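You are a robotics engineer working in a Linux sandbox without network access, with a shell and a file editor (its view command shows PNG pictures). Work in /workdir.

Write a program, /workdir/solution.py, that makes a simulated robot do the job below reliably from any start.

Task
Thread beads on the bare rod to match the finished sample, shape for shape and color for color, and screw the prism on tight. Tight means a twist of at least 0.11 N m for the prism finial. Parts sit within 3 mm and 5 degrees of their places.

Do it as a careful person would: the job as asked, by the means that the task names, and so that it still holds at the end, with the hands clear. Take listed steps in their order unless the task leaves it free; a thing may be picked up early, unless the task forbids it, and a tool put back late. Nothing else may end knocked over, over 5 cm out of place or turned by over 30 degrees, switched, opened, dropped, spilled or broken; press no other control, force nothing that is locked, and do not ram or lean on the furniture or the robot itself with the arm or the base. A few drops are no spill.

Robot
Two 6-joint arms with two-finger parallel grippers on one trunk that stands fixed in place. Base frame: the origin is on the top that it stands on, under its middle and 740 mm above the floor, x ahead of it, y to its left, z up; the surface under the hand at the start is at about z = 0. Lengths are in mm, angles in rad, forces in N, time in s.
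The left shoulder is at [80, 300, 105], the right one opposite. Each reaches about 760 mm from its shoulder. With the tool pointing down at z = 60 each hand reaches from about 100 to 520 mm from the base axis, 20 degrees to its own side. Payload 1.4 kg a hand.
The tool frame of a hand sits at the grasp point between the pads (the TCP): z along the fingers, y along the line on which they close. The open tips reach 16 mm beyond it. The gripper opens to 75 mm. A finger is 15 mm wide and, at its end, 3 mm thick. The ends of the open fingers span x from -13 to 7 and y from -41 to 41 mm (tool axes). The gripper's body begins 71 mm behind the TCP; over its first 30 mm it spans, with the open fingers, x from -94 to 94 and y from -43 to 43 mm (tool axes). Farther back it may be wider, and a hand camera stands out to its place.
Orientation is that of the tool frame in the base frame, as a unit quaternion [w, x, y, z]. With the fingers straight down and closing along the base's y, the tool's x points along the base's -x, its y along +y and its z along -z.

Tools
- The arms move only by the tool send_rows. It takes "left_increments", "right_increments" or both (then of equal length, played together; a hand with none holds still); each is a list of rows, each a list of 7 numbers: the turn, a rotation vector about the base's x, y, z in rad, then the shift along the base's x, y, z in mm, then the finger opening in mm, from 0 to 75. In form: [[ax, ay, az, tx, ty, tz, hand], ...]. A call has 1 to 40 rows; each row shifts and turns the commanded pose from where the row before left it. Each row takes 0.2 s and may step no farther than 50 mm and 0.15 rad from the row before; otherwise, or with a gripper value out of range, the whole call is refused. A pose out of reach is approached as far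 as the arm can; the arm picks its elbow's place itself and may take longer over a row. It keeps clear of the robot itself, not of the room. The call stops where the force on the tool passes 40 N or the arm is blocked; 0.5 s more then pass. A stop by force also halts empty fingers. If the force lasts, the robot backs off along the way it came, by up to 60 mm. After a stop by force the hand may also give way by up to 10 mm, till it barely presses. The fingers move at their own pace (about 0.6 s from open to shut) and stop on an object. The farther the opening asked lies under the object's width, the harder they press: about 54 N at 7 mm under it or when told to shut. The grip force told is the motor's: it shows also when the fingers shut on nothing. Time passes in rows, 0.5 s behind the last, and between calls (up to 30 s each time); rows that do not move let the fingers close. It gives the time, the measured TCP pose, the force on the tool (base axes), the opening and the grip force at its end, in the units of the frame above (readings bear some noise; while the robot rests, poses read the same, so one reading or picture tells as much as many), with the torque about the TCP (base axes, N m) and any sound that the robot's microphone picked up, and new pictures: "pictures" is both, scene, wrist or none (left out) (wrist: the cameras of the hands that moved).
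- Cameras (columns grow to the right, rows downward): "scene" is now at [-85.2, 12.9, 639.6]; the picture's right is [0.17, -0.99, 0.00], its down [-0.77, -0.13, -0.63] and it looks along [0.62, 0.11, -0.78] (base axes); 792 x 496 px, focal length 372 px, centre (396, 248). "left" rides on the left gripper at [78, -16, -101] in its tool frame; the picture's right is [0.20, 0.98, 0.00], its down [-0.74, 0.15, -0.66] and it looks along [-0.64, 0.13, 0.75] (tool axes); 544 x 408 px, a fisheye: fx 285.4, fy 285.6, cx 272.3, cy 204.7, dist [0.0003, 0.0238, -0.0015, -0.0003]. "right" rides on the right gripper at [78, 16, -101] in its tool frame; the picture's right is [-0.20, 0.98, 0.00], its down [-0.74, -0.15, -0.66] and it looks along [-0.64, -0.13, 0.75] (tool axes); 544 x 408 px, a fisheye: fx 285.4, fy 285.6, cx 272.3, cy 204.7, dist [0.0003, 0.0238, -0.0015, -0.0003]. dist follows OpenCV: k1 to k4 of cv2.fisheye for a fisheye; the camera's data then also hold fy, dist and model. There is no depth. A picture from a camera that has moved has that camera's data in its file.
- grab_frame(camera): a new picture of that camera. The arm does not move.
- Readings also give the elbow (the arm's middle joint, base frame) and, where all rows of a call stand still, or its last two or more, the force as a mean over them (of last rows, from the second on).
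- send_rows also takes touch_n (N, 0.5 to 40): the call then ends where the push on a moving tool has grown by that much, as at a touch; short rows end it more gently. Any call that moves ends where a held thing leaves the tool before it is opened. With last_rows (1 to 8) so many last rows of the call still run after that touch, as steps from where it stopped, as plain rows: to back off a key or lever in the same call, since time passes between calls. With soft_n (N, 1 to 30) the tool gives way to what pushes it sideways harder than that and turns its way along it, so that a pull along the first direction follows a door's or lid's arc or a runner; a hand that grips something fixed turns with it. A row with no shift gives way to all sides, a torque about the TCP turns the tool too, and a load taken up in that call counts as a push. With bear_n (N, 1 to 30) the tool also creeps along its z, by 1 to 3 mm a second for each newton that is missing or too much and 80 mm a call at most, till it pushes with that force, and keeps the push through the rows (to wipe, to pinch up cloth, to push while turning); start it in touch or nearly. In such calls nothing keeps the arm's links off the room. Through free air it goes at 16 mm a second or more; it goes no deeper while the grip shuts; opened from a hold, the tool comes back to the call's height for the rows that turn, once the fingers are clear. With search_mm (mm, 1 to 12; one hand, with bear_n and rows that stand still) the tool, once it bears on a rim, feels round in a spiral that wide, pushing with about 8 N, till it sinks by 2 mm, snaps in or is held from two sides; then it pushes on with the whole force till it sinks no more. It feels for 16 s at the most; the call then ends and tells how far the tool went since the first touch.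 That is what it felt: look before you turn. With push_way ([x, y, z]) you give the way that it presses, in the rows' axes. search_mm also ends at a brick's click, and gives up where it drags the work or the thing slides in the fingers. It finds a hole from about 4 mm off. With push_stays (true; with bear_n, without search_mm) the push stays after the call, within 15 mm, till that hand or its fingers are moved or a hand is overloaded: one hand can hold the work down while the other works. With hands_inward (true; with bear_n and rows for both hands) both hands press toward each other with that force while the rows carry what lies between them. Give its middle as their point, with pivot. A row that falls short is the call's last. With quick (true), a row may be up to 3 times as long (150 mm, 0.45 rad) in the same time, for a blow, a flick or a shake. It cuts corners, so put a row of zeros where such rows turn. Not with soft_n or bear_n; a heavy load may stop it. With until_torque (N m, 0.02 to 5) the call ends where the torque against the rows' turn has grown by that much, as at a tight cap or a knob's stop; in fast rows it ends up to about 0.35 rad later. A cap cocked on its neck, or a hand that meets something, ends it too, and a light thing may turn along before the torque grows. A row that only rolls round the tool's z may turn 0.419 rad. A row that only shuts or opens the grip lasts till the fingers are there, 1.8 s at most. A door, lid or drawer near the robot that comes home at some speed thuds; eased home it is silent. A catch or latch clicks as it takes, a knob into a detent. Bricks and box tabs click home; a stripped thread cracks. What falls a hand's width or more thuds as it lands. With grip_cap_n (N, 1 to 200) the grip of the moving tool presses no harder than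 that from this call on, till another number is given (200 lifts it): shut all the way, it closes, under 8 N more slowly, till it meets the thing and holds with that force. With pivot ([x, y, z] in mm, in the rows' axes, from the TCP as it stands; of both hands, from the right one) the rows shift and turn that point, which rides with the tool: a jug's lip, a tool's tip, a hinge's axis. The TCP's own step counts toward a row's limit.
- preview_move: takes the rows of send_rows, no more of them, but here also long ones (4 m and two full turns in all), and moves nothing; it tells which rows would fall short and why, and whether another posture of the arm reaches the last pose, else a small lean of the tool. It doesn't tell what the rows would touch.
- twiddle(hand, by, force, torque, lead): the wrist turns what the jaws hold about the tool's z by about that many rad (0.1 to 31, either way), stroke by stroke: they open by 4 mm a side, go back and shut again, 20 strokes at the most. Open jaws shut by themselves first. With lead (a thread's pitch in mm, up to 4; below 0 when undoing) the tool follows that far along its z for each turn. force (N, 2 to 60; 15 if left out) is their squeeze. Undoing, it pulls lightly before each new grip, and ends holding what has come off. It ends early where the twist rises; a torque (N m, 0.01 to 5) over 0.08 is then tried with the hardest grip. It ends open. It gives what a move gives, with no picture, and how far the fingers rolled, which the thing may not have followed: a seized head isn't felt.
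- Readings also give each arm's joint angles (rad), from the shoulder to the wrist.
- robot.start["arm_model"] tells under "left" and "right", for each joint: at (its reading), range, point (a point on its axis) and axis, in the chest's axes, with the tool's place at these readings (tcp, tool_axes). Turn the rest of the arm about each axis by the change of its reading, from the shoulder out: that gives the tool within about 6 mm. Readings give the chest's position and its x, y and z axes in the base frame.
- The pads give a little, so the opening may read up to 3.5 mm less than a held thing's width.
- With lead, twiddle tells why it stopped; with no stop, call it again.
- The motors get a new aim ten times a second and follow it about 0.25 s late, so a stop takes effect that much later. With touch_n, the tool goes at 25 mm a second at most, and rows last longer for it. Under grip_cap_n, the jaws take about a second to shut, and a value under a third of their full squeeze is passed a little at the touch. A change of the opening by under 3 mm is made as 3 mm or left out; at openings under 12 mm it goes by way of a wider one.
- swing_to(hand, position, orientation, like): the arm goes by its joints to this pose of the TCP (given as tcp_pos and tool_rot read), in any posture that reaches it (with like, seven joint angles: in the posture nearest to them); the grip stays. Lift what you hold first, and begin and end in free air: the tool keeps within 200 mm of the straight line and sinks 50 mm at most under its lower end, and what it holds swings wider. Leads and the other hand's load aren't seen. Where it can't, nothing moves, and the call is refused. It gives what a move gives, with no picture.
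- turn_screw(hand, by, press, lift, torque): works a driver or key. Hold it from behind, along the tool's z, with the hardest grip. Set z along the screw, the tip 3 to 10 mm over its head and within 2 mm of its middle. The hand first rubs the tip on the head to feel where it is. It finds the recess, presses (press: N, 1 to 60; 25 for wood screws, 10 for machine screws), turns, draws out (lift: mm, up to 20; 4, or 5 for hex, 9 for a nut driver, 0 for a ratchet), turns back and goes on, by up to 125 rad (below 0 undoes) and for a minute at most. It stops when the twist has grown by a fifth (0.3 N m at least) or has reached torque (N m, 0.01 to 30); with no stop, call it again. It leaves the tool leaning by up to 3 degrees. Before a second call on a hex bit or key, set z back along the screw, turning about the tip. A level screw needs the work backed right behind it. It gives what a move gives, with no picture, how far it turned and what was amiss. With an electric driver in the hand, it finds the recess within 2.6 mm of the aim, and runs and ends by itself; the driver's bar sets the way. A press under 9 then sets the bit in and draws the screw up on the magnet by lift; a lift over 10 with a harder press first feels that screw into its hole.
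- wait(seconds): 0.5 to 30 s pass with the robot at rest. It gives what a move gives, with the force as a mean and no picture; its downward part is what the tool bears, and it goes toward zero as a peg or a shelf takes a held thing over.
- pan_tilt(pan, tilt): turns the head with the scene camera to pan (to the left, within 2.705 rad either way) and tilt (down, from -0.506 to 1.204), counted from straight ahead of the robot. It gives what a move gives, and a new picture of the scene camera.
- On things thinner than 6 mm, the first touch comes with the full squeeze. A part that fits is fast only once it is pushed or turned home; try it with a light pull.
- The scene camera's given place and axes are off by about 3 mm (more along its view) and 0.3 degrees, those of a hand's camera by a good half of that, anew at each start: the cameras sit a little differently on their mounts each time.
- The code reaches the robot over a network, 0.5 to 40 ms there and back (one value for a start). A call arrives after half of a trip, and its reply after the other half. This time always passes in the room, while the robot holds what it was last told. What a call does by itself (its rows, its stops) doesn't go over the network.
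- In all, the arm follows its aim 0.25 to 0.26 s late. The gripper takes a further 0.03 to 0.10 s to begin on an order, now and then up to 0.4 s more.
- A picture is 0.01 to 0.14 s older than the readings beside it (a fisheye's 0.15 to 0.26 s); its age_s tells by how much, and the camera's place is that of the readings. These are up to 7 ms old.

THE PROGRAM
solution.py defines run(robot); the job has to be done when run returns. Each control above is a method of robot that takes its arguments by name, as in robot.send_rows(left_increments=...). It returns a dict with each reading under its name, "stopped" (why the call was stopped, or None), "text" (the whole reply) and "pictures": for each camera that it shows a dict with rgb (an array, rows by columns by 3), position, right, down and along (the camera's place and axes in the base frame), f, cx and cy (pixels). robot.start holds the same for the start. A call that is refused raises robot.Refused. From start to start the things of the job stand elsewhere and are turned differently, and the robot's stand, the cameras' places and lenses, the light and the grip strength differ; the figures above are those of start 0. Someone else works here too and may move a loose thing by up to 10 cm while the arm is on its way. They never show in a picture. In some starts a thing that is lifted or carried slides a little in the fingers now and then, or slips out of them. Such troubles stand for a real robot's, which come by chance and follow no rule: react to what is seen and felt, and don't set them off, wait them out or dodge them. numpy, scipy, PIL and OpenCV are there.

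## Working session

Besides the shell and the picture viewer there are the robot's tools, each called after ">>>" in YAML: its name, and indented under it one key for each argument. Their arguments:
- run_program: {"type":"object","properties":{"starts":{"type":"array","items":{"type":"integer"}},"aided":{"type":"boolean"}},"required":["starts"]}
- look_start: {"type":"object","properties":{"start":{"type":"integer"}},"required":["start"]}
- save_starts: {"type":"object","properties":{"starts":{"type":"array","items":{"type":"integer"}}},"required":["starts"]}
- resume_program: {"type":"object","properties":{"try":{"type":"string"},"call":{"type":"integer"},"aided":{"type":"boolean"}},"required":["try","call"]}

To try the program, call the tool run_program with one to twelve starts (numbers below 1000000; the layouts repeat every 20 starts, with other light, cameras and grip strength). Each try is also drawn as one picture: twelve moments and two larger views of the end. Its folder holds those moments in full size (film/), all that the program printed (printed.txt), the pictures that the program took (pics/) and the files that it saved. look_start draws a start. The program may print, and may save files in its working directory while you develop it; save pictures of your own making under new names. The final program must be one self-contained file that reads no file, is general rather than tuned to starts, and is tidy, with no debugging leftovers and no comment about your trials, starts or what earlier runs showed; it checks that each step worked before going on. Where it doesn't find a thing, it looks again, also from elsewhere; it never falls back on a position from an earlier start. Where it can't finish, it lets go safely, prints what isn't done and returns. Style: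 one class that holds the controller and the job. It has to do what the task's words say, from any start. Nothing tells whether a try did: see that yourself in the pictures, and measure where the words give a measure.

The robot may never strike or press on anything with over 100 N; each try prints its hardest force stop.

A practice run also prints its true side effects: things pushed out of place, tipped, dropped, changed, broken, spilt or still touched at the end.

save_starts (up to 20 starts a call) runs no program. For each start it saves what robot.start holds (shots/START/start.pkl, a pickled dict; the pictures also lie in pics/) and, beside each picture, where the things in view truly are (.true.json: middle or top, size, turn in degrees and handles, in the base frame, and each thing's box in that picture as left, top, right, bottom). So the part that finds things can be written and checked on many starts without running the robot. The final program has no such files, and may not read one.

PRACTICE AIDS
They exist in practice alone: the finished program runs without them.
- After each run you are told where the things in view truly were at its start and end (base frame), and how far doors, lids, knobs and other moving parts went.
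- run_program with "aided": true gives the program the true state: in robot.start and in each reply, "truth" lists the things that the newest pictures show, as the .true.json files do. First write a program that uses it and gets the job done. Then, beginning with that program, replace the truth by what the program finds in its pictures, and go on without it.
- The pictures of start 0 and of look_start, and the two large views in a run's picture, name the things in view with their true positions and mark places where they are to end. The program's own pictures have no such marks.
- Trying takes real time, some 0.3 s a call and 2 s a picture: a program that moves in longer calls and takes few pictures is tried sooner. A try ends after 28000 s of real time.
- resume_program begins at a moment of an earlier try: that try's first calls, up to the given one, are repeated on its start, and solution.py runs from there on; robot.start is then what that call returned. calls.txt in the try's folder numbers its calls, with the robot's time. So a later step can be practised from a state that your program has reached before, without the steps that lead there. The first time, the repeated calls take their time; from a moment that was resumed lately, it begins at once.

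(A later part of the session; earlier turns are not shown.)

```bash
cd /workdir && ls src dev dev/tmp tmp 2>/dev/null; wc -l src/*; cat dev/mk.sh; cat dev/hooks.py; cat dev/hooks_base.py; cat dev/ed.py
```

```text
dev:
an2.py
an2b.py
an2c.py
an2d.py
cal.py
cam.py
drops.py
e1.py
e2.py
e3.py
e4.py
e5.py
e6.py
e7.py
e8.py
ed.py
exp2.py
exp_base.py
fake.py
fit0.py
hooks.py
hooks_base.py
kin.py
lag.py
lg.py
load.py
mk.sh
mont.py
moves.py
p1.py
path.py
sc.py
side.py
tr.py
tw.py
z_dev.py

src:
a_geometry.py
b_outline.py
c_paths.py
d_finding.py
e_calibration.py
f_job.py
g_handling.py

tmp:
VV.pkl
a.png
a.py
a2.py
all.py
an2.pkl
an2b.pkl
an2c.pkl
b.png
b1.py
cov.py
det.pkl
det.py
det2.py
det3.py
e1.py
e2.py
e3.py
e4.py
fl.py
h10.py
items.pkl
m.png
m0.png
m1.png
m2.png
m3.png
m4.png
mont.py
n.png
p1.txt
p2.txt
plan.py
plan2.py
s1.py
s2.py
s3.py
s4.py
src_bak1
t.py
t30.py
t37.py
v1.py
v2.py
v3.py
wall.py
wall2.py
  205 src/a_geometry.py
  152 src/b_outline.py
  100 src/c_paths.py
  225 src/d_finding.py
   72 src/e_calibration.py
  447 src/f_job.py
  496 src/g_handling.py
 1697 total
#!/bin/sh
# mk.sh dev | final
cd /workdir; cat src/[a-y]_*.py > solution.py
[ "$1" = final ] || cat dev/z_dev.py >> solution.py
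python3 -m py_compile solution.py
exec(open('/workdir/dev/hooks_base.py').read())
def main(r):
    j = BeadThreader(r); rng = np.random.default_rng(1); D = []
    for a in j.arms: j.glide(a, *true_pose(a, a.parked * [0, 1, 1, 1, 1, 1]), 30)
    j.overview()
    for a, home, n in ((j.arms[1], [0.3, 0.0, 1.7, 1.2, 0, 0], 500), (j.arms[0], [-1.2, 0.6, 0.9, 0.8, 0, 0], 200)):
        j.travel(a, np.array(home)); k = 0
        while k < n:
            p = rng.uniform([0, -450, 10], [260, 50, 70]); R = attitude(rng.uniform(-np.pi, np.pi), rng.uniform(-45, 50) * DEG); q = ideal_joints(a, p, R)
            if slack(a, q) < 0.02 or min(norm(p[:2] - [60, -300]) - 70, norm(p[:2])) > 120: continue
            pts, _, A = chain(a, np.linspace(a.q, q, 5)); last = a.command; rows = []
            for pose in list(zip(pts[:, 6], A))[1:]: rows.append(np.r_[difference(pose, last), 50].tolist()); last = pose
            o = r.r.preview_move(**{a.side + '_increments': rows}); k += 1; D.append((a.side, p, R, q, o['text']))
            if k < 4: P(o)
        j.park(a)
    pickle.dump(D, open('prev.pkl', 'wb'))
def _n(j): return f'[{j.robot.n}]'
_wrap('approach', after=lambda j, g: P(_n(j), 'APPROACH', name_of(g.load.thing), g.load.thing.p, 'tilt', round(np.arccos(min(1, abs(g.load.thing.R[2, 2]))) / DEG), g.arm.side, 'lean', round(g.load.lean / DEG), 'merit', round(g.merit, 1), 'relay' * (not g.load.tries)))
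_wrap('settle', after=lambda j, r, arm, p, *a: P(_n(j), '  settle', arm.p - p))
_wrap('take', after=lambda j, r, g: P(_n(j), 'TAKEN width', g.arm.width, round(g.load.width, 1), g.arm.load.p))
_wrap('put_down', after=lambda j, r, a: P(_n(j), 'PUT', j.loose[-1].p))
_wrap('measure_rod', after=lambda j, r, views, tip: P(_n(j), '  rod', r, r - tip, [v.shift for v in views], 'm', _M[-len(views):]))
_wrap('measure_load', after=lambda j, r, arm, *a: P(_n(j), '  load', arm.load.p, (arm.R @ arm.load.R[:, 2]) / DEG * LEVEL, 'end', r, 'm', _M[-1]))
_wrap('enter', after=lambda j, r, arm, h, tip, d: P(_n(j), 'ENTER', r, arm.p - pose_on_rod(arm.load, h, tip, 0)[0], 'h', round(h / DEG)))
_wrap('shows_on_rod', after=lambda j, r, v, piece: P(_n(j), '  SHOWS', r, _M[-1]))
_wrap('sight_prism', after=lambda j, r, arm, m: P(_n(j), '  nut', r, 'm', _M[-1]))
_wrap('turn_prism', before=lambda j, r: (P(_n(j), 'STROKES', r.arm.side, r.lean / DEG, r.headings / DEG)))
_wrap('hold_foot', after=lambda j, r, h: P(_n(j), 'HOLD', h.arm.side, h.p - j.rod.p, h.R[:, 2] * 10, 'off', h.arm.p - h.p, j.reply[h.arm.side + '_force']))
_wrap('stroke', before=lambda j, *a: _dump(j, 'stroke', args=a))
_wrap('slip_on')
_wrap('twist', after=lambda j, r, arm, n=1: n > 1 and P(_n(j), '  twist', round(r, 3), round(bearing(arm.R[:, 2]) / DEG)))
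for _f in ('thread', 'mount_next', 'travel', 'send', 'plan_grasp', 'overview', 'watch_from_side', 'screw', 'circle'): _wrap(_f)
_wrap('mount_next', after=lambda j, r: (P(_n(j), 'MOUNTED', len(j.stack)), _dump(j, 'mark')))
_M, _fit = [], fit
def fit(*a, **k):
    r = _fit(*a, **k); _M.append(round(float(r.match), 2)); del _M[:-5]; return r
def resumed(r, run, n, tag='mark'):
    d = pickle.load(open(f'/workdir/runs/{run}/st/{n:04d}_{tag}.pkl', 'rb')); j = BeadThreader.__new__(BeadThreader)
    j.__dict__.update(d['state']); j.robot = r; j.extra = d.get('args'); r.n = n
    L = pickle.load(open(f'/workdir/runs/{run}/log.pkl', 'rb'))[:n]; r.log = L
    for a in j.arms:
        if not hasattr(a, 'command'):
            s = pickle.load(open(f'/workdir/shots/{run.split("start")[1]}/start.pkl', 'rb')); p, R = tool_reading(s, a.side)
            for name, k, o in L:
                for row in k.get(a.side + '_increments', []): p, R = p + row[3:6], turn(row[:3]) @ R
                if a.side + '_increments' in k and (o['stopped'] or 'out of reach' in o['text']): p, R = tool_reading(o, a.side)
            a.command = p, R; a.lead = difference(a.command, a.aim); P(a.side, 'lead', a.lead * [57, 57, 57, 1, 1, 1])
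    j.read(r.start)
    return j
def ed(f,*pairs):
    f='/workdir/src/'+[x for x in __import__('os').listdir('/workdir/src') if x.startswith(f)][0] if '/' not in f else f
    s=open(f).read()
    for a,b in zip(pairs[::2],pairs[1::2]):
        assert s.count(a)==1,(s.count(a),a)
        s=s.replace(a,b)
    open(f,'w').write(s)
```

```bash
cd /workdir && cat src/a_*.py src/b_*.py
```

```text
"""Threads beads on a bare rod to match a finished sample and screws the prism finial on tight.

Lengths are in mm, angles in rad. A thing's own z runs along its hole.
"""
from functools import lru_cache
from types import SimpleNamespace

import cv2
import numpy as np
from scipy.optimize import linear_sum_assignment
from scipy.spatial.transform import Rotation

# ---------------------------------------------------------------- geometry

UP = np.array([0.0, 0.0, 1.0])
LEVEL = np.array([1.0, 1.0, 0.0])
DEG = np.pi / 180


def norm(v):
    return np.linalg.norm(v, axis=-1)


def unit(v):
    return v / (norm(v)[..., None] + 1e-12)


def wrap(angle, period=2 * np.pi):
    return (angle + period / 2) % period - period / 2


def bearing(v):
    return np.arctan2(v[..., 1], v[..., 0])


def apply(R, v):
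    return (R @ np.asarray(v, float)[..., None])[..., 0]


def inverse(R):
    return np.swapaxes(R, -1, -2)


def turn(vector):
    vector = np.array(vector, float)
    return Rotation.from_rotvec(vector.reshape(-1, 3)).as_matrix().reshape(*vector.shape, 3)


def turn_vector(R):
    return Rotation.from_matrix(np.array(R).reshape(-1, 3, 3)).as_rotvec().reshape(R.shape[:-1])


def difference(pose, start):
    """The turn and the shift that lead from one pose (p, R) to another."""
    return np.r_[turn_vector(pose[1] @ start[1].T), pose[0] - start[0]]


def yawed(angle):
    return turn(np.multiply.outer(angle, UP))


def pitched(angle):
    return turn(np.multiply.outer(angle, [0, 1, 0]))


def attitude(heading, lean):
    """Tool axes with level jaws: lean 0 points down, a positive lean points out along the heading."""
    return yawed(heading) @ pitched(np.pi - lean)


def combinations(*values):
    return [grid.ravel() for grid in np.meshgrid(*values, indexing="ij")]


def interpolate(at, along, values):
    return np.stack([np.interp(at, along, column) for column in values.T], -1)


# ---------------------------------------------------------------- the arms

AXES = np.eye(3)[[2, 1, 1, 1, 0, 2]]
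LINKS = np.array([[20, 0, 105], [0, 0, 264], [-60, 0, 245], [0, 0, 74], [0, 0, 0], [44, 0, 166.3]])
READINGS = [0, 1, 3, 4, 5, 6]
UPRIGHT_READING = np.array([0, 0, 0, 0, np.pi / 2, 0])
BACKLASH = 0.00225
STIFFNESS = np.array([80e3, 80e3, 80e3, 10e3, 10e3, 10e3])

# What parts an arm's true pose from its readings: joint offsets (6), shift (3) and tilt (2) of its base,
# shift (3) and turn (3) of its camera on the mount, and sag under its own weight (7).
ERROR_MEAN = np.r_[np.zeros(17), 0.0005, 0.002, 0.005, 0.01, 0.003, 0.002, 0.001]
ERROR_SPREAD = np.r_[0.015, 0.02, 0.025, 0.05, 0.04, 0.09, 10, 5, 5, 0.008, 0.018, 2, 2, 2, 0.003, 0.003, 0.003,
                     0.0004, 0.0015, 0.002, 0.005, 0.002, 0.001, 0.002]
HEAD_ERROR_SPREAD = np.array([3, 3, 5, 0.005, 0.005, 0.005])


def picture_pose(picture):
    u, _, v = np.linalg.svd(np.array([picture["right"], picture["down"], picture["along"]], float).T)
    return np.array(picture["position"], float), u @ v


def tool_reading(reply, side):
    w, x, y, z = reply[side + "_tool_rot"]
    return np.array(reply[side + "_tcp_pos"], float), Rotation.from_quat([x, y, z, w]).as_matrix()


def make_arm(start, side):
    model = start["arm_model"][side]
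    mirror = np.sign(model["axis"][0][2])
    signs = np.array([mirror, 1, 1, 1, mirror, mirror])
    limits = np.sort(signs * (np.array(model["range"])[READINGS].T - UPRIGHT_READING), axis=0)
    p, R = tool_reading(start, side)
    eye, axes = picture_pose(start["pictures"][side])
    return SimpleNamespace(
        side=side, signs=signs, base=LEVEL * np.add(model["point"][0], start["chest position"]),
        low=np.maximum(limits[0] + 0.04, [-1.9, -1.0, 0.45, -2, -1.35, -3]),
        high=np.minimum(limits[1] - 0.04, [1.9, 2, 2.7, 2, 1.35, 3]),
        eye=R.T @ (eye - p), eye_axes=R.T @ axes, errors=ERROR_MEAN.copy(),
        parked=np.array([1.3 * np.sign(p[1]), -0.2, 1.4, 0.8, 0, 0]),
        q=np.zeros(6), play=0.0, aim=(p, R), command=(p, R), lead=np.zeros(6), opening=75.0, width=75.0, load=None, failed=[])


def chain(arm, q):
    """The points of the joints and the TCP, the joints' axes and the tool's axes, as the robot reads them."""
    turns = turn(q[..., None] * AXES)
    R, points, axes = np.eye(3), [arm.base + 0 * q[..., :3]], []
    for i in range(6):
        R = R @ turns[..., i, :, :]
        axes.append(R @ AXES[i])
        points.append(points[-1] + R @ LINKS[i])
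    return np.stack(points, -2), np.stack(axes, -2), R


def sag(arm, q):
    points, axes, R = chain(arm, q)
    middles = np.concatenate([(points[..., 1:4, :] + points[..., 2:5, :]) / 2,
                              points[..., 6:, :] + (R @ [-44, 0, -113])[..., None, :]], -2)
    weights = np.array([13.7, 9.8, 4.5, 9.8]) * (np.arange(6)[:, None] <= [1, 2, 3, 5])
    torque = np.cross(weights @ middles - weights.sum(1)[:, None] * points[..., :6, :], axes)[..., 2] / 1000
    torque[..., 5] = np.cross(R[..., 0], axes[..., 5, :])[..., 2]
    e = arm.errors
    return torque * np.r_[0, e[17:21], e[23]] + np.tanh(torque / 0.1) * np.r_[0, 0, 0, e[21:23], 0]


def true_chain(arm, q, play=0.0):
    e = arm.errors
    points, _, R = chain(arm, q + e[:6] + sag(arm, q) + np.multiply.outer(play, np.eye(6)[0]))
    tilt = turn([e[9], e[10], 0])
    return (points - arm.base) @ tilt.T + arm.base + e[6:9], tilt @ R


def true_pose(arm, q, play=0.0):
    points, R = true_chain(arm, q, play)
    return points[..., 6, :], R


def eye_pose(arm, q, play=0.0):
    p, R = true_pose(arm, q, play)
    return p + R @ (arm.eye + arm.errors[11:14]), R @ turn(arm.errors[14:17]) @ arm.eye_axes


def ideal_joints(arm, p, R):
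    wrist = p - R @ LINKS[5] - arm.base
    swing = bearing(wrist)
    M = yawed(-swing) @ R
    pitch = np.arctan2(-M[..., 2, 2], M[..., 0, 2]) + np.pi / 2
    out = norm(wrist[..., :2]) - LINKS[0, 0] - LINKS[3, 2] * np.sin(pitch)
    up = wrist[..., 2] - LINKS[0, 2] - LINKS[3, 2] * np.cos(pitch)
    upper, fore = norm(LINKS[1:3])
    bend = np.arccos(np.clip((out ** 2 + up ** 2 - upper ** 2 - fore ** 2) / (2 * upper * fore), -1, 1))
    shoulder = np.arctan2(out, up) - np.arctan2(fore * np.sin(bend), upper + fore * np.cos(bend))
    elbow = bend - np.arctan2(LINKS[2, 0], LINKS[2, 2])
    return np.stack([swing, shoulder, elbow, pitch - shoulder - elbow, -np.arcsin(np.clip(M[..., 1, 2], -1, 1)),
                     np.arctan2(M[..., 1, 0], M[..., 1, 1])], -1)


def solve(arm, p, R):
    """The readings at which the tool truly has this pose."""
    ideal = ideal_joints(arm, p, R)
    q = ideal - arm.errors[:6]
    for _ in range(4):
        q = q + wrap(ideal - ideal_joints(arm, *true_pose(arm, q)))
    return q


def slack(arm, q):
    """How far the joints are from a limit, or the wrist from the first joint's axis; below 0 is out of reach."""
    pitch = np.cumsum(q[..., 1:4], -1)
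    wrist = np.sin(pitch) @ LINKS[1:4, 2] + np.cos(pitch) @ LINKS[1:4, 0]
    return np.minimum(np.minimum(q - arm.low, arm.high - q).min(-1), (wrist - 70) / 200)


def pressing(arm, q, force):
    """The command at which the soft joints, held at q, press on something with this force."""
    points, axes, _ = chain(arm, q)
    return q + np.cross(axes, points[6] - points[:6]) @ force / STIFFNESS


def read_joints(arm, reply):
    """The joint readings, sharpened by the finer reading of the TCP."""
    q = arm.signs * (np.array(reply[arm.side + "_joint angles"])[READINGS] - UPRIGHT_READING)
    points, axes, _ = chain(arm, q)
    J = np.cross(axes, points[6] - points[:6])
    return q + J @ np.linalg.solve(J.T @ J + 250 ** 2 * np.eye(3), tool_reading(reply, arm.side)[0] - points[6])


# ---------------------------------------------------------------- the things and their outlines in pictures

def lathe(profile, sides=32):
    radius, z = np.array(profile, float).T
    return apply(yawed(np.arange(sides) * 2 * np.pi / sides)[:, None], np.c_[radius, 0 * z, z]).reshape(-1, 3)


def bead_shape(half, sides=32, tilts=(90,)):
    """A bead from half its profile; besides upright, it can rest with its hole at these tilts in degrees."""
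    return SimpleNamespace(vertices=lathe(half + [(r, -z) for r, z in half], sides), sides=sides, tilts=np.r_[0, tilts] * DEG,
                           height=2 * half[-1][1], width=2 * half[0][0] * np.cos(np.pi / sides))


SHAPES = {
    "flat": bead_shape([(17.6, 4.6), (16.5, 5.9), (13.4, 7)]),
    "round": bead_shape([(np.sqrt(15.55 ** 2 - z * z), z) for z in (0, 3, 5.8, 8.4, 10.7, 12.6, 14)], 32, range(33, 91)),
    "faceted": bead_shape([(16.15, 4.5), (8.7, 13)], 8, (51, 90)),
    "cube": bead_shape([(15.3, 9.7), (10, 11)], 4),
    "barrel": bead_shape([(12.15, 0), (11.8, 4.5), (10.85, 9), (9.4, 13)]),
}
HUES = {"amber": 27, "brass": 43, "green": 140, "blue": 221, "violet": 265, "pink": 342}
FOOT_HALF, FOOT_TOP, SEAT, ROD_TOP, SAMPLE_TOP, PRISM_HALF, PRISM_RADIUS = 55, 31, 36, 263.5, 316, 30, 17
BEDDING = 0.2
FOOT_FACE = lathe([(FOOT_HALF * np.sqrt(2), 0)], 4) @ yawed(np.pi / 4)
NUT = lathe([(10.5, -30), (10.5, -26.5), (8.6, -15)])
NUT_MIDDLE = -22
LIT_RIM = lathe([(17.1, 5.2)])
GLASS = lathe([(8, -15), (16, -6), (16, 9), (0.5, 30)], 16)
FINGER_FACES = np.array([[0, -1, 0, 0], [0, 1, 0.25, 8.5], [1, 0, 0, 8.5], [0, 0, 1, 17], [0, 0, -1, 100],
                         [-0.66, 0, 0.75, 15], [-1, 0, 0, 75]])
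OPPONENT = np.array([[1, 1, 1], [2, -1, -1], [0, np.sqrt(3), -np.sqrt(3)]], np.float32).T / 3


def make_view(picture):
    """A picture as lightness and two colour channels, rid of its colour cast, with its camera."""
    rgb = cv2.GaussianBlur(np.asarray(picture["rgb"], np.float32), (0, 0), 0.7)
    pixels = rgb[::4, ::4].reshape(-1, 3)
    grey = pixels[(np.ptp(pixels, axis=1) < 0.25 * pixels.max(1)) & (pixels.min(1) > 35) & (pixels.max(1) < 240)]
    cast = np.median(grey / grey.mean(1, keepdims=True), axis=0) if len(grey) else 1
    p, R = picture_pose(picture)
    angles = np.linspace(0, np.pi, 1000)
    radii = angles * np.polyval([*picture["dist"][::-1], 1], np.minimum(angles, 1.4) ** 2) if "dist" in picture else None
    return SimpleNamespace(image=(rgb / cast) @ OPPONENT, p=p, R=R, angles=angles, radii=radii, jaws=[],
                           f=np.array([picture["f"], picture.get("fy", picture["f"])]),
                           centre=np.array([picture["cx"], picture["cy"]]))


def project(view, points):
    local = ((points - view.p)[..., None, :] @ view.R)[..., 0, :]
    if view.radii is None:
        return local[..., :2] / np.maximum(local[..., 2:], 1) * view.f + view.centre
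    radius = np.interp(np.arctan2(norm(local[..., :2]), local[..., 2]), view.angles, view.radii)
    return unit(local[..., :2]) * radius[..., None] * view.f + view.centre


def ray(view, pixel):
    flat = (pixel - view.centre) / view.f
    angle = np.arctan(norm(flat)) if view.radii is None else np.interp(norm(flat), view.radii, view.angles)
    return view.R @ np.r_[unit(flat) * np.sin(angle), np.cos(angle)]


def in_frame(view, points, border=8):
    pixels = project(view, points)
    return ((pixels > border) & (pixels < np.array(view.image.shape[1::-1]) - border)).all(-1)


def sample(view, pixels):
    grid = np.float32(pixels).reshape(-1, pixels.shape[-2], 2)
    return cv2.remap(view.image, grid, None, cv2.INTER_LINEAR, borderMode=cv2.BORDER_REPLICATE).reshape(
        *pixels.shape[:-1], 3)


def outline(view, vertices, count=64):
    """Points on the edge that a convex body shows to the camera, their pixels and the outward normals there."""
    pixels = project(view, vertices)
    ring = cv2.convexHull(np.float32(pixels), returnPoints=False)[:, 0]
    ring = np.r_[ring, ring[0]]
    along = np.r_[0, np.cumsum(norm(np.diff(pixels[ring], axis=0)))]
    points = interpolate((np.arange(count) + [[0.5], [0.51]]) * along[-1] / count, along, vertices[ring])
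    here, ahead = project(view, points)
    return points[0], here, unit(ahead - here) @ [[0, -1], [1, 0]]


def behind_fingers(view, points):
    covered = np.zeros(len(points), bool)
    for p, R in view.jaws:
        near, far = (((x - p) @ R) @ FINGER_FACES[:, :3].T - FINGER_FACES[:, 3] for x in (points, view.p))
        crossing = near / (near - far + 1e-9)
        covered |= (np.where(near > 0, np.where(far > 0, 1, crossing), 0).max(1)
                    < np.where(far > 0, np.where(near > 0, 0, crossing), 1).min(1))
    return covered


def contrast(view, colour, pixels, normals):
    """How much these pixels look like the edge of a thing of this colour."""
    step = sample(view, pixels - normals) - sample(view, pixels + normals)
    if colour in HUES:
        return step @ np.float32([0, np.cos(HUES[colour] * DEG), np.sin(HUES[colour] * DEG)])
    return {"white": step[..., 0], "black": -step[..., 0]}.get(colour, norm(step))


def best_shift(view, traces, reach):
    steps = np.arange(-np.ceil(reach), np.ceil(reach) + 1)
    shifts = np.stack(combinations(steps, steps), -1)
    strength = sum(np.log1p(np.maximum(contrast(view, colour, pixels + shifts[:, None], normals), 0) / 3).sum(1)
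                   for colour, _, pixels, normals in traces)
    return shifts[np.argmax(strength * (1 - 0.05 * (norm(shifts) / (reach + 1)) ** 2))]


def find_edges(view, colour, pixels, normals):
    """For each pixel: how far along its normal the nearest edge lies, and how much to trust that."""
    offsets = np.arange(-3, 3.1, 0.5)
    profile = contrast(view, colour, pixels[:, None] + offsets[:, None] * normals[:, None], normals[:, None])
    peak = np.clip(np.argmax(profile * np.exp(-offsets ** 2 / 18), axis=1), 2, len(offsets) - 3)
    before, top, after = (profile[np.arange(len(peak)), peak + k] for k in (-2, 0, 2))
    between = np.clip((after - before) / np.maximum(2 * (2 * top - before - after), 1e-3), -1, 1)
    return offsets[peak] + between, np.clip((top - 1.5) / max(3, 0.4 * np.median(top)), 0, 1)


def fit(views, parts, p, R, spread, reach=0.0, span=np.inf):
    """Moves a body of convex (vertices, colour) parts till its outline lies on the edges in the views.

    spread is the doubt in its shift and turn, reach how far off it is sought, and span how far from its middle
    the outline counts. The result's match runs from 0 to 1; its score tells like shapes apart.
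    """
    change, spread = np.zeros(7), np.r_[spread, 0.4] + 1e-4
    for stage in range(0 if reach else 1, 6):
        at, axes, rows = p + change[:3], turn(change[3:6]) @ R, []
        for view in views:
            traces = []
            for vertices, colour in parts:
                trace = outline(view, at + vertices @ axes.T)
                kept = ~behind_fingers(view, trace[0]) & (np.abs((trace[0] - at) @ axes[:, 2]) < span)
                traces.append((colour, *(x[kept | (kept.sum() < 8)] for x in trace)))
            shift = None if stage else best_shift(view, traces, min(40, reach * view.f[0] / norm(at - view.p)))
            for colour, points, pixels, normals in traces:
                if stage:
                    miss, trust = find_edges(view, colour, pixels + change[6] * normals, normals)
                else:
                    miss, trust = normals @ shift, np.ones(len(normals))
                slope = ((project(view, points + 0.1 * np.eye(3)[:, None]) - pixels) * normals).sum(-1).T / 0.1
                rows.append(np.c_[slope, np.cross(points - at, slope), np.ones(len(miss)), miss, trust])
        rows = np.vstack(rows)
        J, miss, trust = rows[:, :7], rows[:, 7], rows[:, 8]
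        weight = 2 * trust / (1 + (miss / (np.inf, 2, 1, 0.6, 0.6, 0.6)[stage]) ** 2)
        step = np.linalg.solve(J.T * weight @ J + np.diag(spread ** -2), J.T @ (weight * miss) - change / spread ** 2)
        change, miss = change + step, miss - J @ step
    return SimpleNamespace(p=p + change[:3], R=turn(change[3:6]) @ R,
                           match=np.mean(trust * np.exp(-miss ** 2)) * np.exp(-(change[6] / 1.5) ** 4),
                           score=np.mean(trust / (1 + (miss / 0.4) ** 2)) - 0.1 * change[6] ** 2, swell=change[6])
```

```bash
cd /workdir && cat src/c_*.py
```

```text
# ---------------------------------------------------------------- keeping clear of things

FINGER_BALLS = np.array([[2, 1.5, 10, 5.5], [1, 2.5, 0, 7], [-10, 2.5, -2, 7], [-2, 5, -18, 11], [-23, 5, -18, 11],
                         [-8, 9, -46, 18], [-48, 9, -46, 22]])
HAND_BALLS = np.array([[-19, 22, -86, 30], [-19, -22, -86, 30], [-67, 22, -86, 30], [-67, -22, -86, 30],
                       [-44, 0, -125, 36], [10, 0, -125, 18], [50, 0, -118, 18], [86, 0, -110, 20]])
LINK_BALLS = np.array([[0.3, 48], [1, 55], [1.25, 45], [1.5, 45], [1.75, 50], [2, 68], [2.25, 62], [2.5, 52],
                       [2.75, 45], [3, 48], [4, 66]])
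JOINT_LEVERS = np.array([400, 450, 350, 220, 170, 130])
MARGIN = 22


def block(p, top, radius=0.0, yaw=0.0, half=(0.0, 0.0)):
    """An obstacle: an upright box with rounded sides that stands on the table."""
    return [p[0], p[1], yaw, *half, radius, top]


def block_gaps(points, blocks):
    x, y, yaw, half_x, half_y, radius, top = np.float32(blocks).reshape(-1, 7).T
    points = np.float32(points)
    dx, dy, over = points[..., :1] - x, points[..., 1:2] - y, points[..., 2:3] - top
    side = np.sqrt(np.maximum(np.abs(dx * np.cos(yaw) + dy * np.sin(yaw)) - half_x, 0) ** 2
                   + np.maximum(np.abs(dy * np.cos(yaw) - dx * np.sin(yaw)) - half_y, 0) ** 2) - radius
    return np.sqrt((np.maximum(side, 0) ** 2 + np.maximum(over, 0) ** 2).min(-1, initial=1e6))


def ball_gaps(balls, others):
    square = (balls[..., :3] ** 2).sum(-1)[..., None] + (others[..., :3] ** 2).sum(-1)[..., None, :]
    square = np.maximum(square - 2 * balls[..., :3] @ inverse(others[..., :3]), 0)
    return (np.sqrt(square) - others[..., None, :, 3]).min(-1, initial=1e3) - balls[..., 3]


def arm_balls(arm, q, width):
    """Balls (x, y, z, radius) that cover the arm: links, hand, camera, fingers, and last what it holds."""
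    points, R = true_chain(arm, q)
    finger = FINGER_BALLS + [0, width / 2, 0, 0]
    hand = HAND_BALLS + np.outer(HAND_BALLS[:, 0] > 30, [0, arm.eye[1], 0, 0])
    load = [] if arm.load is None else [[*arm.load.p, arm.load.size]]
    tool = np.vstack([hand, finger, finger * [1, -1, 1, 1], *load])
    links = np.maximum(1 - np.abs(LINK_BALLS[:, :1] - np.arange(7)), 0) @ points
    centres = np.concatenate([links, points[..., 6:, :] + tool[:, :3] @ inverse(R)], -2)
    return np.concatenate([centres, 0 * centres[..., :1] + np.r_[LINK_BALLS[:, 1], tool[:, 3]][:, None]], -1)


def clearance(arm, q, room, width=None, tips_down=False):
    """The least gap between the arm and the table, the room's blocks, the other arm and itself."""
    balls = arm_balls(arm, q, arm.width if width is None else width)
    moving, hand = balls[..., 2:, :], balls[..., len(LINK_BALLS):, :]
    above = balls[..., 2:len(LINK_BALLS) + len(HAND_BALLS) if tips_down else None, :]
    return np.min([(block_gaps(moving, room.blocks) - moving[..., 3]).min(-1), (above[..., 2] - above[..., 3]).min(-1),
                   ball_gaps(moving, room.balls).min(-1) - 8, ball_gaps(hand, balls[..., :6, :]).min(-1)], axis=0)


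def joint_line(start, goal, step=12):
    return np.linspace(start, goal, 2 + int(norm((goal - start) * JOINT_LEVERS) / step))


def find_path(arm, goal, room, random):
    """Postures from the present one to the goal with free, straight lines between them; None if none are found."""
    ends = np.array([arm.q, goal])
    end_gaps, least_slack = clearance(arm, ends, room), min(0, *slack(arm, ends)) - 0.05
    if end_gaps[1] < -3 or slack(arm, goal) < -0.03:
        return None

    def advance(a, b):
        q = joint_line(a, b)
        needed = np.minimum(MARGIN, (end_gaps - 3 + 0.12 * norm((q[:, None] - ends) * JOINT_LEVERS)).min(1))
        free = (clearance(arm, q, room) >= needed) & (slack(arm, q) > least_slack)
        return b if free.all() else q[max(0, np.argmin(free) - 2)]

    def grow(tree, target):
        branch = tree[np.argmin(norm(([branch[-1] for branch in tree] - target) * JOINT_LEVERS))]
        tree.append(branch + [advance(branch[-1], target)])
        return tree[-1][-1]

    trees = [[[arm.q]], [[goal]]]
    for attempt in range(800):
        target = ends.T @ random.dirichlet([0.5, 0.5]) + min(1, attempt / 20) * random.normal([0, -0.3, -0.2, -0.3, 0, 0], 0.5)
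        reached = grow(trees[attempt % 2], target if attempt else goal)
        if grow(trees[1 - attempt % 2], reached) is reached:
            break
    else:
        return None
    corners = trees[0][-1] + trees[1][-1][::-1]
    path, rest = [arm.q], [q for a, b in zip(corners, corners[1:]) for q in joint_line(a, b, 100)[1:]]
    while rest:
        far = next((i for i in range(len(rest))[::-1] if advance(path[-1], rest[i]) is rest[i]), 0)
        path, rest = path + [rest[far]], rest[far + 1:]
    return path


def hidden(eyes, points, room, short=25):
    """Whether something in the room stands between eye and point, the last stretch before the point aside."""
    way = eyes - points
    steps = np.linspace(short, np.maximum(norm(way) - 35, short), 70, axis=-1)
    line = points[..., None, :] + steps[..., None] * unit(way)[..., None, :]
    line = np.concatenate([line, 0 * line[..., :1]], -1)
    return ((block_gaps(line, room.blocks) < 2) | (ball_gaps(line, room.balls) < 0)).any(-1)
```

```bash
cd /workdir && cat src/d_*.py
```

```text
# ---------------------------------------------------------------- finding things

WORK_LOW, WORK_HIGH = np.array([-60, -600]), np.array([700, 600])
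CLUTTER_TOP = 85
HOLE_POSES = (yawed(np.arange(0, 360, 3) * DEG) @ pitched(np.arange(0, 91, 3) * DEG)[:, None]).reshape(-1, 3, 3)


def table_grid(step, z):
    x, y = np.meshgrid(*(np.arange(a, b, step) for a, b in zip(WORK_LOW, WORK_HIGH)), indexing="ij")
    return np.stack([x, y, 0 * x + z], -1).astype(float)


CELLS = table_grid(5, 0)


def mat_lightness(view):
    grid = table_grid(10, 0)
    seen = in_frame(view, grid)
    return np.median(sample(view, project(view, grid))[seen][:, 0]) if seen.any() else 100.0


def peaks(values, threshold, apart, count):
    values = np.float32(values)
    rows, columns = np.nonzero((values > threshold) & (values >= cv2.dilate(values, np.ones((apart, apart)))))
    return [(rows[i], columns[i]) for i in np.argsort(-values[rows, columns])[:count]]


def colour_masks(values):
    strength = norm(values[..., 1:])
    saturation = (strength > 7) * strength / (values[..., 0] + 1)
    off = np.abs(wrap(bearing(values[..., 1:])[..., None] - DEG * np.float32(list(HUES.values()))))
    return {colour: (saturation > (0.12 if colour == "pink" else 0.18)) & (off.argmin(-1) == i) & (off[..., i] < 25 * DEG)
            for i, colour in enumerate(HUES)}


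def colour_blobs(view, known=()):
    """Colour, line of sight and angular width of each compact patch of a bead's or the nut's colour."""
    masks = colour_masks(view.image)
    brass = masks.pop("brass")
    masks["amber"] |= brass
    for colour, mask in masks.items():
        mask = np.uint8(mask)
        for thing in known:
            if thing.colour == colour and view.key in thing.fits:
                edge = outline(view, thing.p + SHAPES[thing.shape].vertices @ thing.R.T)[1]
                cv2.fillConvexPoly(mask, np.int32(np.round(edge)), 0)
        count, labels, stats, centres = cv2.connectedComponentsWithStats(
            cv2.morphologyEx(mask, cv2.MORPH_OPEN, np.ones((5, 5))))
        for i in range(1, count):
            width, height, area = stats[i, 2:]
            if area > 0.3 * max(width, height) ** 2:
                nut = colour == "amber" and brass[labels == i].mean() > 0.6
                yield "brass" if nut else colour, ray(view, centres[i]), 2 * np.sqrt(area / np.pi) / view.f[0]


def landing(view, way, z):
    return view.p + way * (z - view.p[2]) / min(way[2], -1e-3)


def disc_spots(view):
    """Places on the table that are lighter or darker all round than their surroundings, as flat beads are."""
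    grid = table_grid(2, 9)
    values = sample(view, project(view, grid))
    light, plain = np.log(5 + values[..., 0]), cv2.blur(np.float32(sum(colour_masks(values).values())), (9, 9)) < 0.4
    core, inner, outer = (np.array([np.roll(light, np.round(way * r / 2).astype(int), (0, 1))
                                    for way in yawed(np.arange(16) * np.pi / 8)[:, :2, 0]]) for r in (6, 14, 28))
    for colour, full in (("white", 0.3), ("black", -0.15)):
        score = np.clip(np.r_[core - outer, inner - outer] / full, -1, 1).mean(0) * (plain & in_frame(view, grid))
        for cell in peaks(cv2.blur(score, (5, 5)), 0.5, 21, 6):
            yield colour, grid[cell]


def hole_depths(view, p, length):
    """For each way that the hole of a bead at p may run: how much darker than its rim the hole's mouth shows."""
    axes = HOLE_POSES[:, :, 2]
    facing = axes @ unit(view.p - p)
    mouths = p + np.sign(facing)[:, None] * axes * length / 2
    rings = mouths[:, None] + lathe([(1.5, 0), (5, 0)], 10) @ inverse(HOLE_POSES)
    light = np.log(5 + sample(view, project(view, rings))[..., 0])
    return np.minimum(np.percentile(light[:, 1::2], 15, axis=1) - light[:, ::2].mean(1), 1) * (np.abs(facing) > 0.35)


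def shapes_of(colour):
    return list(SHAPES) if colour in HUES else ["flat"]


def rest_poses(shape, axis):
    """The poses in which a bead can rest with its hole near this axis."""
    model, tilt = SHAPES[shape], np.arctan2(norm(axis[:2]), abs(axis[2]))
    tilt = model.tilts[np.argmin(np.abs(model.tilts - tilt))]
    if tilt == 0:
        return yawed(np.arange(0, 2 * np.pi / model.sides, 0.27))
    return (yawed(bearing(axis)) @ pitched(tilt) @ yawed(np.pi / model.sides))[None]


def fit_loose_bead(view, colour, base, shape, axes, reach):
    """The best fit of a bead that rests on a point with its hole along one of these axes."""
    fits = []
    for R in np.vstack([rest_poses(shape, axis) for axis in axes]):
        vertices, upright = SHAPES[shape].vertices, R[2, 2] > 0.99
        part = (vertices, colour) if colour != "white" else (LIT_RIM, colour) if upright else (vertices, None)
        doubt = 0.3 if upright else 0.02 if shape == "round" else 0.12
        fits.append(fit([view], [part], base + (vertices @ R[2]).max() * UP, R, [3, 3, 3, 0, 0, doubt], reach))
    return max(fits, key=lambda found: found.score)


def fit_threaded_bead(view, colour, base, shape, reach=3):
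    """The best fit of a bead that sits on a rod, judged by its flanks alone."""
    model = SHAPES[shape]
    return max((fit([view], [(model.vertices, colour)], base + model.height / 2 * UP, R, [3, 3, 3, 0, 0, 0.3], reach,
                    model.height / 2 - 0.3) for R in rest_poses(shape, UP)), key=lambda found: found.score)


def fit_prism(view, nut, reach):
    """The best fit of a lying prism whose nut is near a place."""
    return max((fit([view], [(NUT, "brass"), (GLASS, None)], nut - NUT_MIDDLE * axes[:, 2], axes, [3, 3, 3, 0, 0, 0.2], reach)
                for axes in yawed(np.arange(0, 360, 15) * DEG) @ pitched(np.pi / 2)), key=lambda found: found.match)


def fit_nut(view, p):
    """The fit of an upright prism whose middle is near p, by its nut."""
    return fit([view], [(NUT, "brass")], p, np.eye(3), [4, 4, 3, 0, 0, 0], 7)


def rod_part(length):
    return lathe([(2.5, -length), (2.5, -1.2), (1.4, 0)], 16), "brass"


def find_feet(view):
    """The marble feet in a picture, each with whether it carries a bare rod or beads."""
    grid = table_grid(4, FOOT_TOP)
    marble = np.float32((sample(view, project(view, grid))[..., 0] > 1.25 * mat_lightness(view)) & in_frame(view, grid))
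    cover = 1.7 * cv2.blur(marble, (23, 23)) - 1.4 * cv2.blur(marble, (45, 45))
    feet = []
    for cell in peaks(cv2.blur(cover, (5, 5)), 0.3, 21, 10):
        foot = max((fit([view], [(FOOT_FACE, "white")], grid[cell], yawed(yaw), [20, 20, 0, 0, 0, 0.3], 22)
                    for yaw in np.arange(0, 90, 10) * DEG), key=lambda found: found.match)
        column = np.linspace(foot.p, foot.p * LEVEL + ROD_TOP * UP, 100)
        foot.bare = fit([view], [rod_part(220)], column[-1], foot.R, [3, 3, 0, 0.02, 0.02, 0], 6).match > 0.4
        foot.beaded = sum(mask.mean() > 0.04 for mask in colour_masks(sample(view, project(view, column))).values()) > 2
        if foot.match > 0.5:
            feet.append(foot)
    return sorted(feet, key=lambda foot: -foot.match)


def mark_clutter(view, room, occupied):
    """Marks the table's cells on which something unknown shows; those behind the arms stay as they were."""
    values = sample(view, project(view, CELLS))
    light = values[..., 0] / (1.0 + cv2.medianBlur(np.uint8(np.minimum(values[..., 0], 255)), 45))
    odd = (light < 0.6) | (light > 1.3) | (norm(values[..., 1:]) > 4 + 0.05 * values[..., 0])
    odd &= (cv2.blur(np.float32(odd), (3, 3)) > 0.4) & (CELLS[..., 0] > 72)
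    known = SimpleNamespace(blocks=np.add(room.blocks, [0, 0, 0, 0, 0, 14, 10]), balls=room.balls[:0])
    arms = SimpleNamespace(blocks=[], balls=room.balls + [0, 0, 0, 20])
    odd[odd] = ~hidden(view.p, CELLS[odd], known, 0)
    changed = (odd != occupied) & in_frame(view, CELLS)
    occupied[changed] ^= ~hidden(view.p, CELLS[changed], arms, 0)


def clutter_blocks(occupied):
    cells = CELLS[occupied][:, :2]
    tiles, blocks = cells // 60 @ [1, 100], []
    for tile in np.unique(tiles):
        if (tiles == tile).sum() > 3:
            centre, size, angle = cv2.minAreaRect(np.float32(cells[tiles == tile]))
            blocks.append(block(centre, CLUTTER_TOP, 4, angle * DEG, np.array(size) / 2))
    return blocks


def colour_at(views, p):
    """The colour of the bead that sits at p on a rod, seen from the side."""
    votes, lights = dict.fromkeys(HUES, 0.0), []
    for view in views:
        front = p + 11 * unit((view.p - p) * LEVEL) @ yawed(np.linspace(-0.7, 0.7, 9))
        values = sample(view, project(view, front + np.multiply.outer([[-1], [0], [1]], UP)))
        lights.append(np.median(values[..., 0]) / np.median(view.image[:int(view.centre[1]), :, 0]))
        for colour, mask in colour_masks(values).items():
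            votes[colour] += mask.mean() / len(views)
    colour = max(votes, key=votes.get)
    return colour if votes[colour] > 0.35 else "white" if np.mean(lights) > 0.65 else "black"


def centre_on_column(view, p):
    """Shifts a side view so that the coloured beads of a column at p fall on its axis."""
    across, offsets = unit(np.cross(UP, view.p - p)), np.arange(-35, 35.1, 0.5)
    points = p * LEVEL + np.outer(offsets, across) + np.arange(SEAT, ROD_TOP)[:, None, None] * UP
    masks = colour_masks(sample(view, project(view, points[in_frame(view, points).all(1)])))
    rows = np.vstack([mask for colour, mask in masks.items() if colour != "brass"])
    rows = rows[(rows.sum(1) > 36) & (rows.sum(1) < 72)]
    if len(rows):
        view.p = view.p - np.median(rows @ offsets / rows.sum(1)) * across


def read_stack(views, p):
    """The beads on a finished rod from the bottom up, with how well each shape fits; none if they don't add up."""
    def facing(z):
        point = p * LEVEL + z * UP
        clear = [view for view in views if in_frame(view, point, 20) and not behind_fingers(view, point[None])[0]]
        return sorted(clear or views, key=lambda view: abs(unit(view.p - point)[2]))[:2]

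    @lru_cache(maxsize=None)
    def best_from(z):
        if z > top - 10:
            return -2 * abs(z - top), []
        colour = colour_at(facing(z + 7.5), p * LEVEL + (z + 7.5) * UP)
        scores = {shape: np.mean([fit_threaded_bead(view, cue, p * LEVEL + z * UP, shape).score
                                  for view in facing(z + 12) for cue in (colour, None)]) for shape in shapes_of(colour)}
        options = []
        for shape, score in scores.items():
            if score > max(scores.values()) - 0.08:
                merit, above = best_from(z + SHAPES[shape].height)
                options.append((merit + (score - 0.5) * SHAPES[shape].height,
                                [SimpleNamespace(colour=colour, scores={**scores, shape: max(scores.values())}, shape=shape)] + above))
        return max(options, key=lambda option: option[0])

    top = SAMPLE_TOP - 2 * PRISM_HALF
    for view in views:
        centre_on_column(view, p)
    for view in facing(top):
        nut = fit_nut(view, p * LEVEL + (top + PRISM_HALF) * UP)
        view.p = view.p + (nut.match > 0.25) * (top + PRISM_HALF - nut.p[2]) * UP
    beads = best_from(SEAT)[1]
    height = SEAT + sum(SHAPES[bead.shape].height for bead in beads)
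    return beads if abs(height - top) < 5 and min(bead.scores[bead.shape] for bead in beads) > 0.2 else []
```

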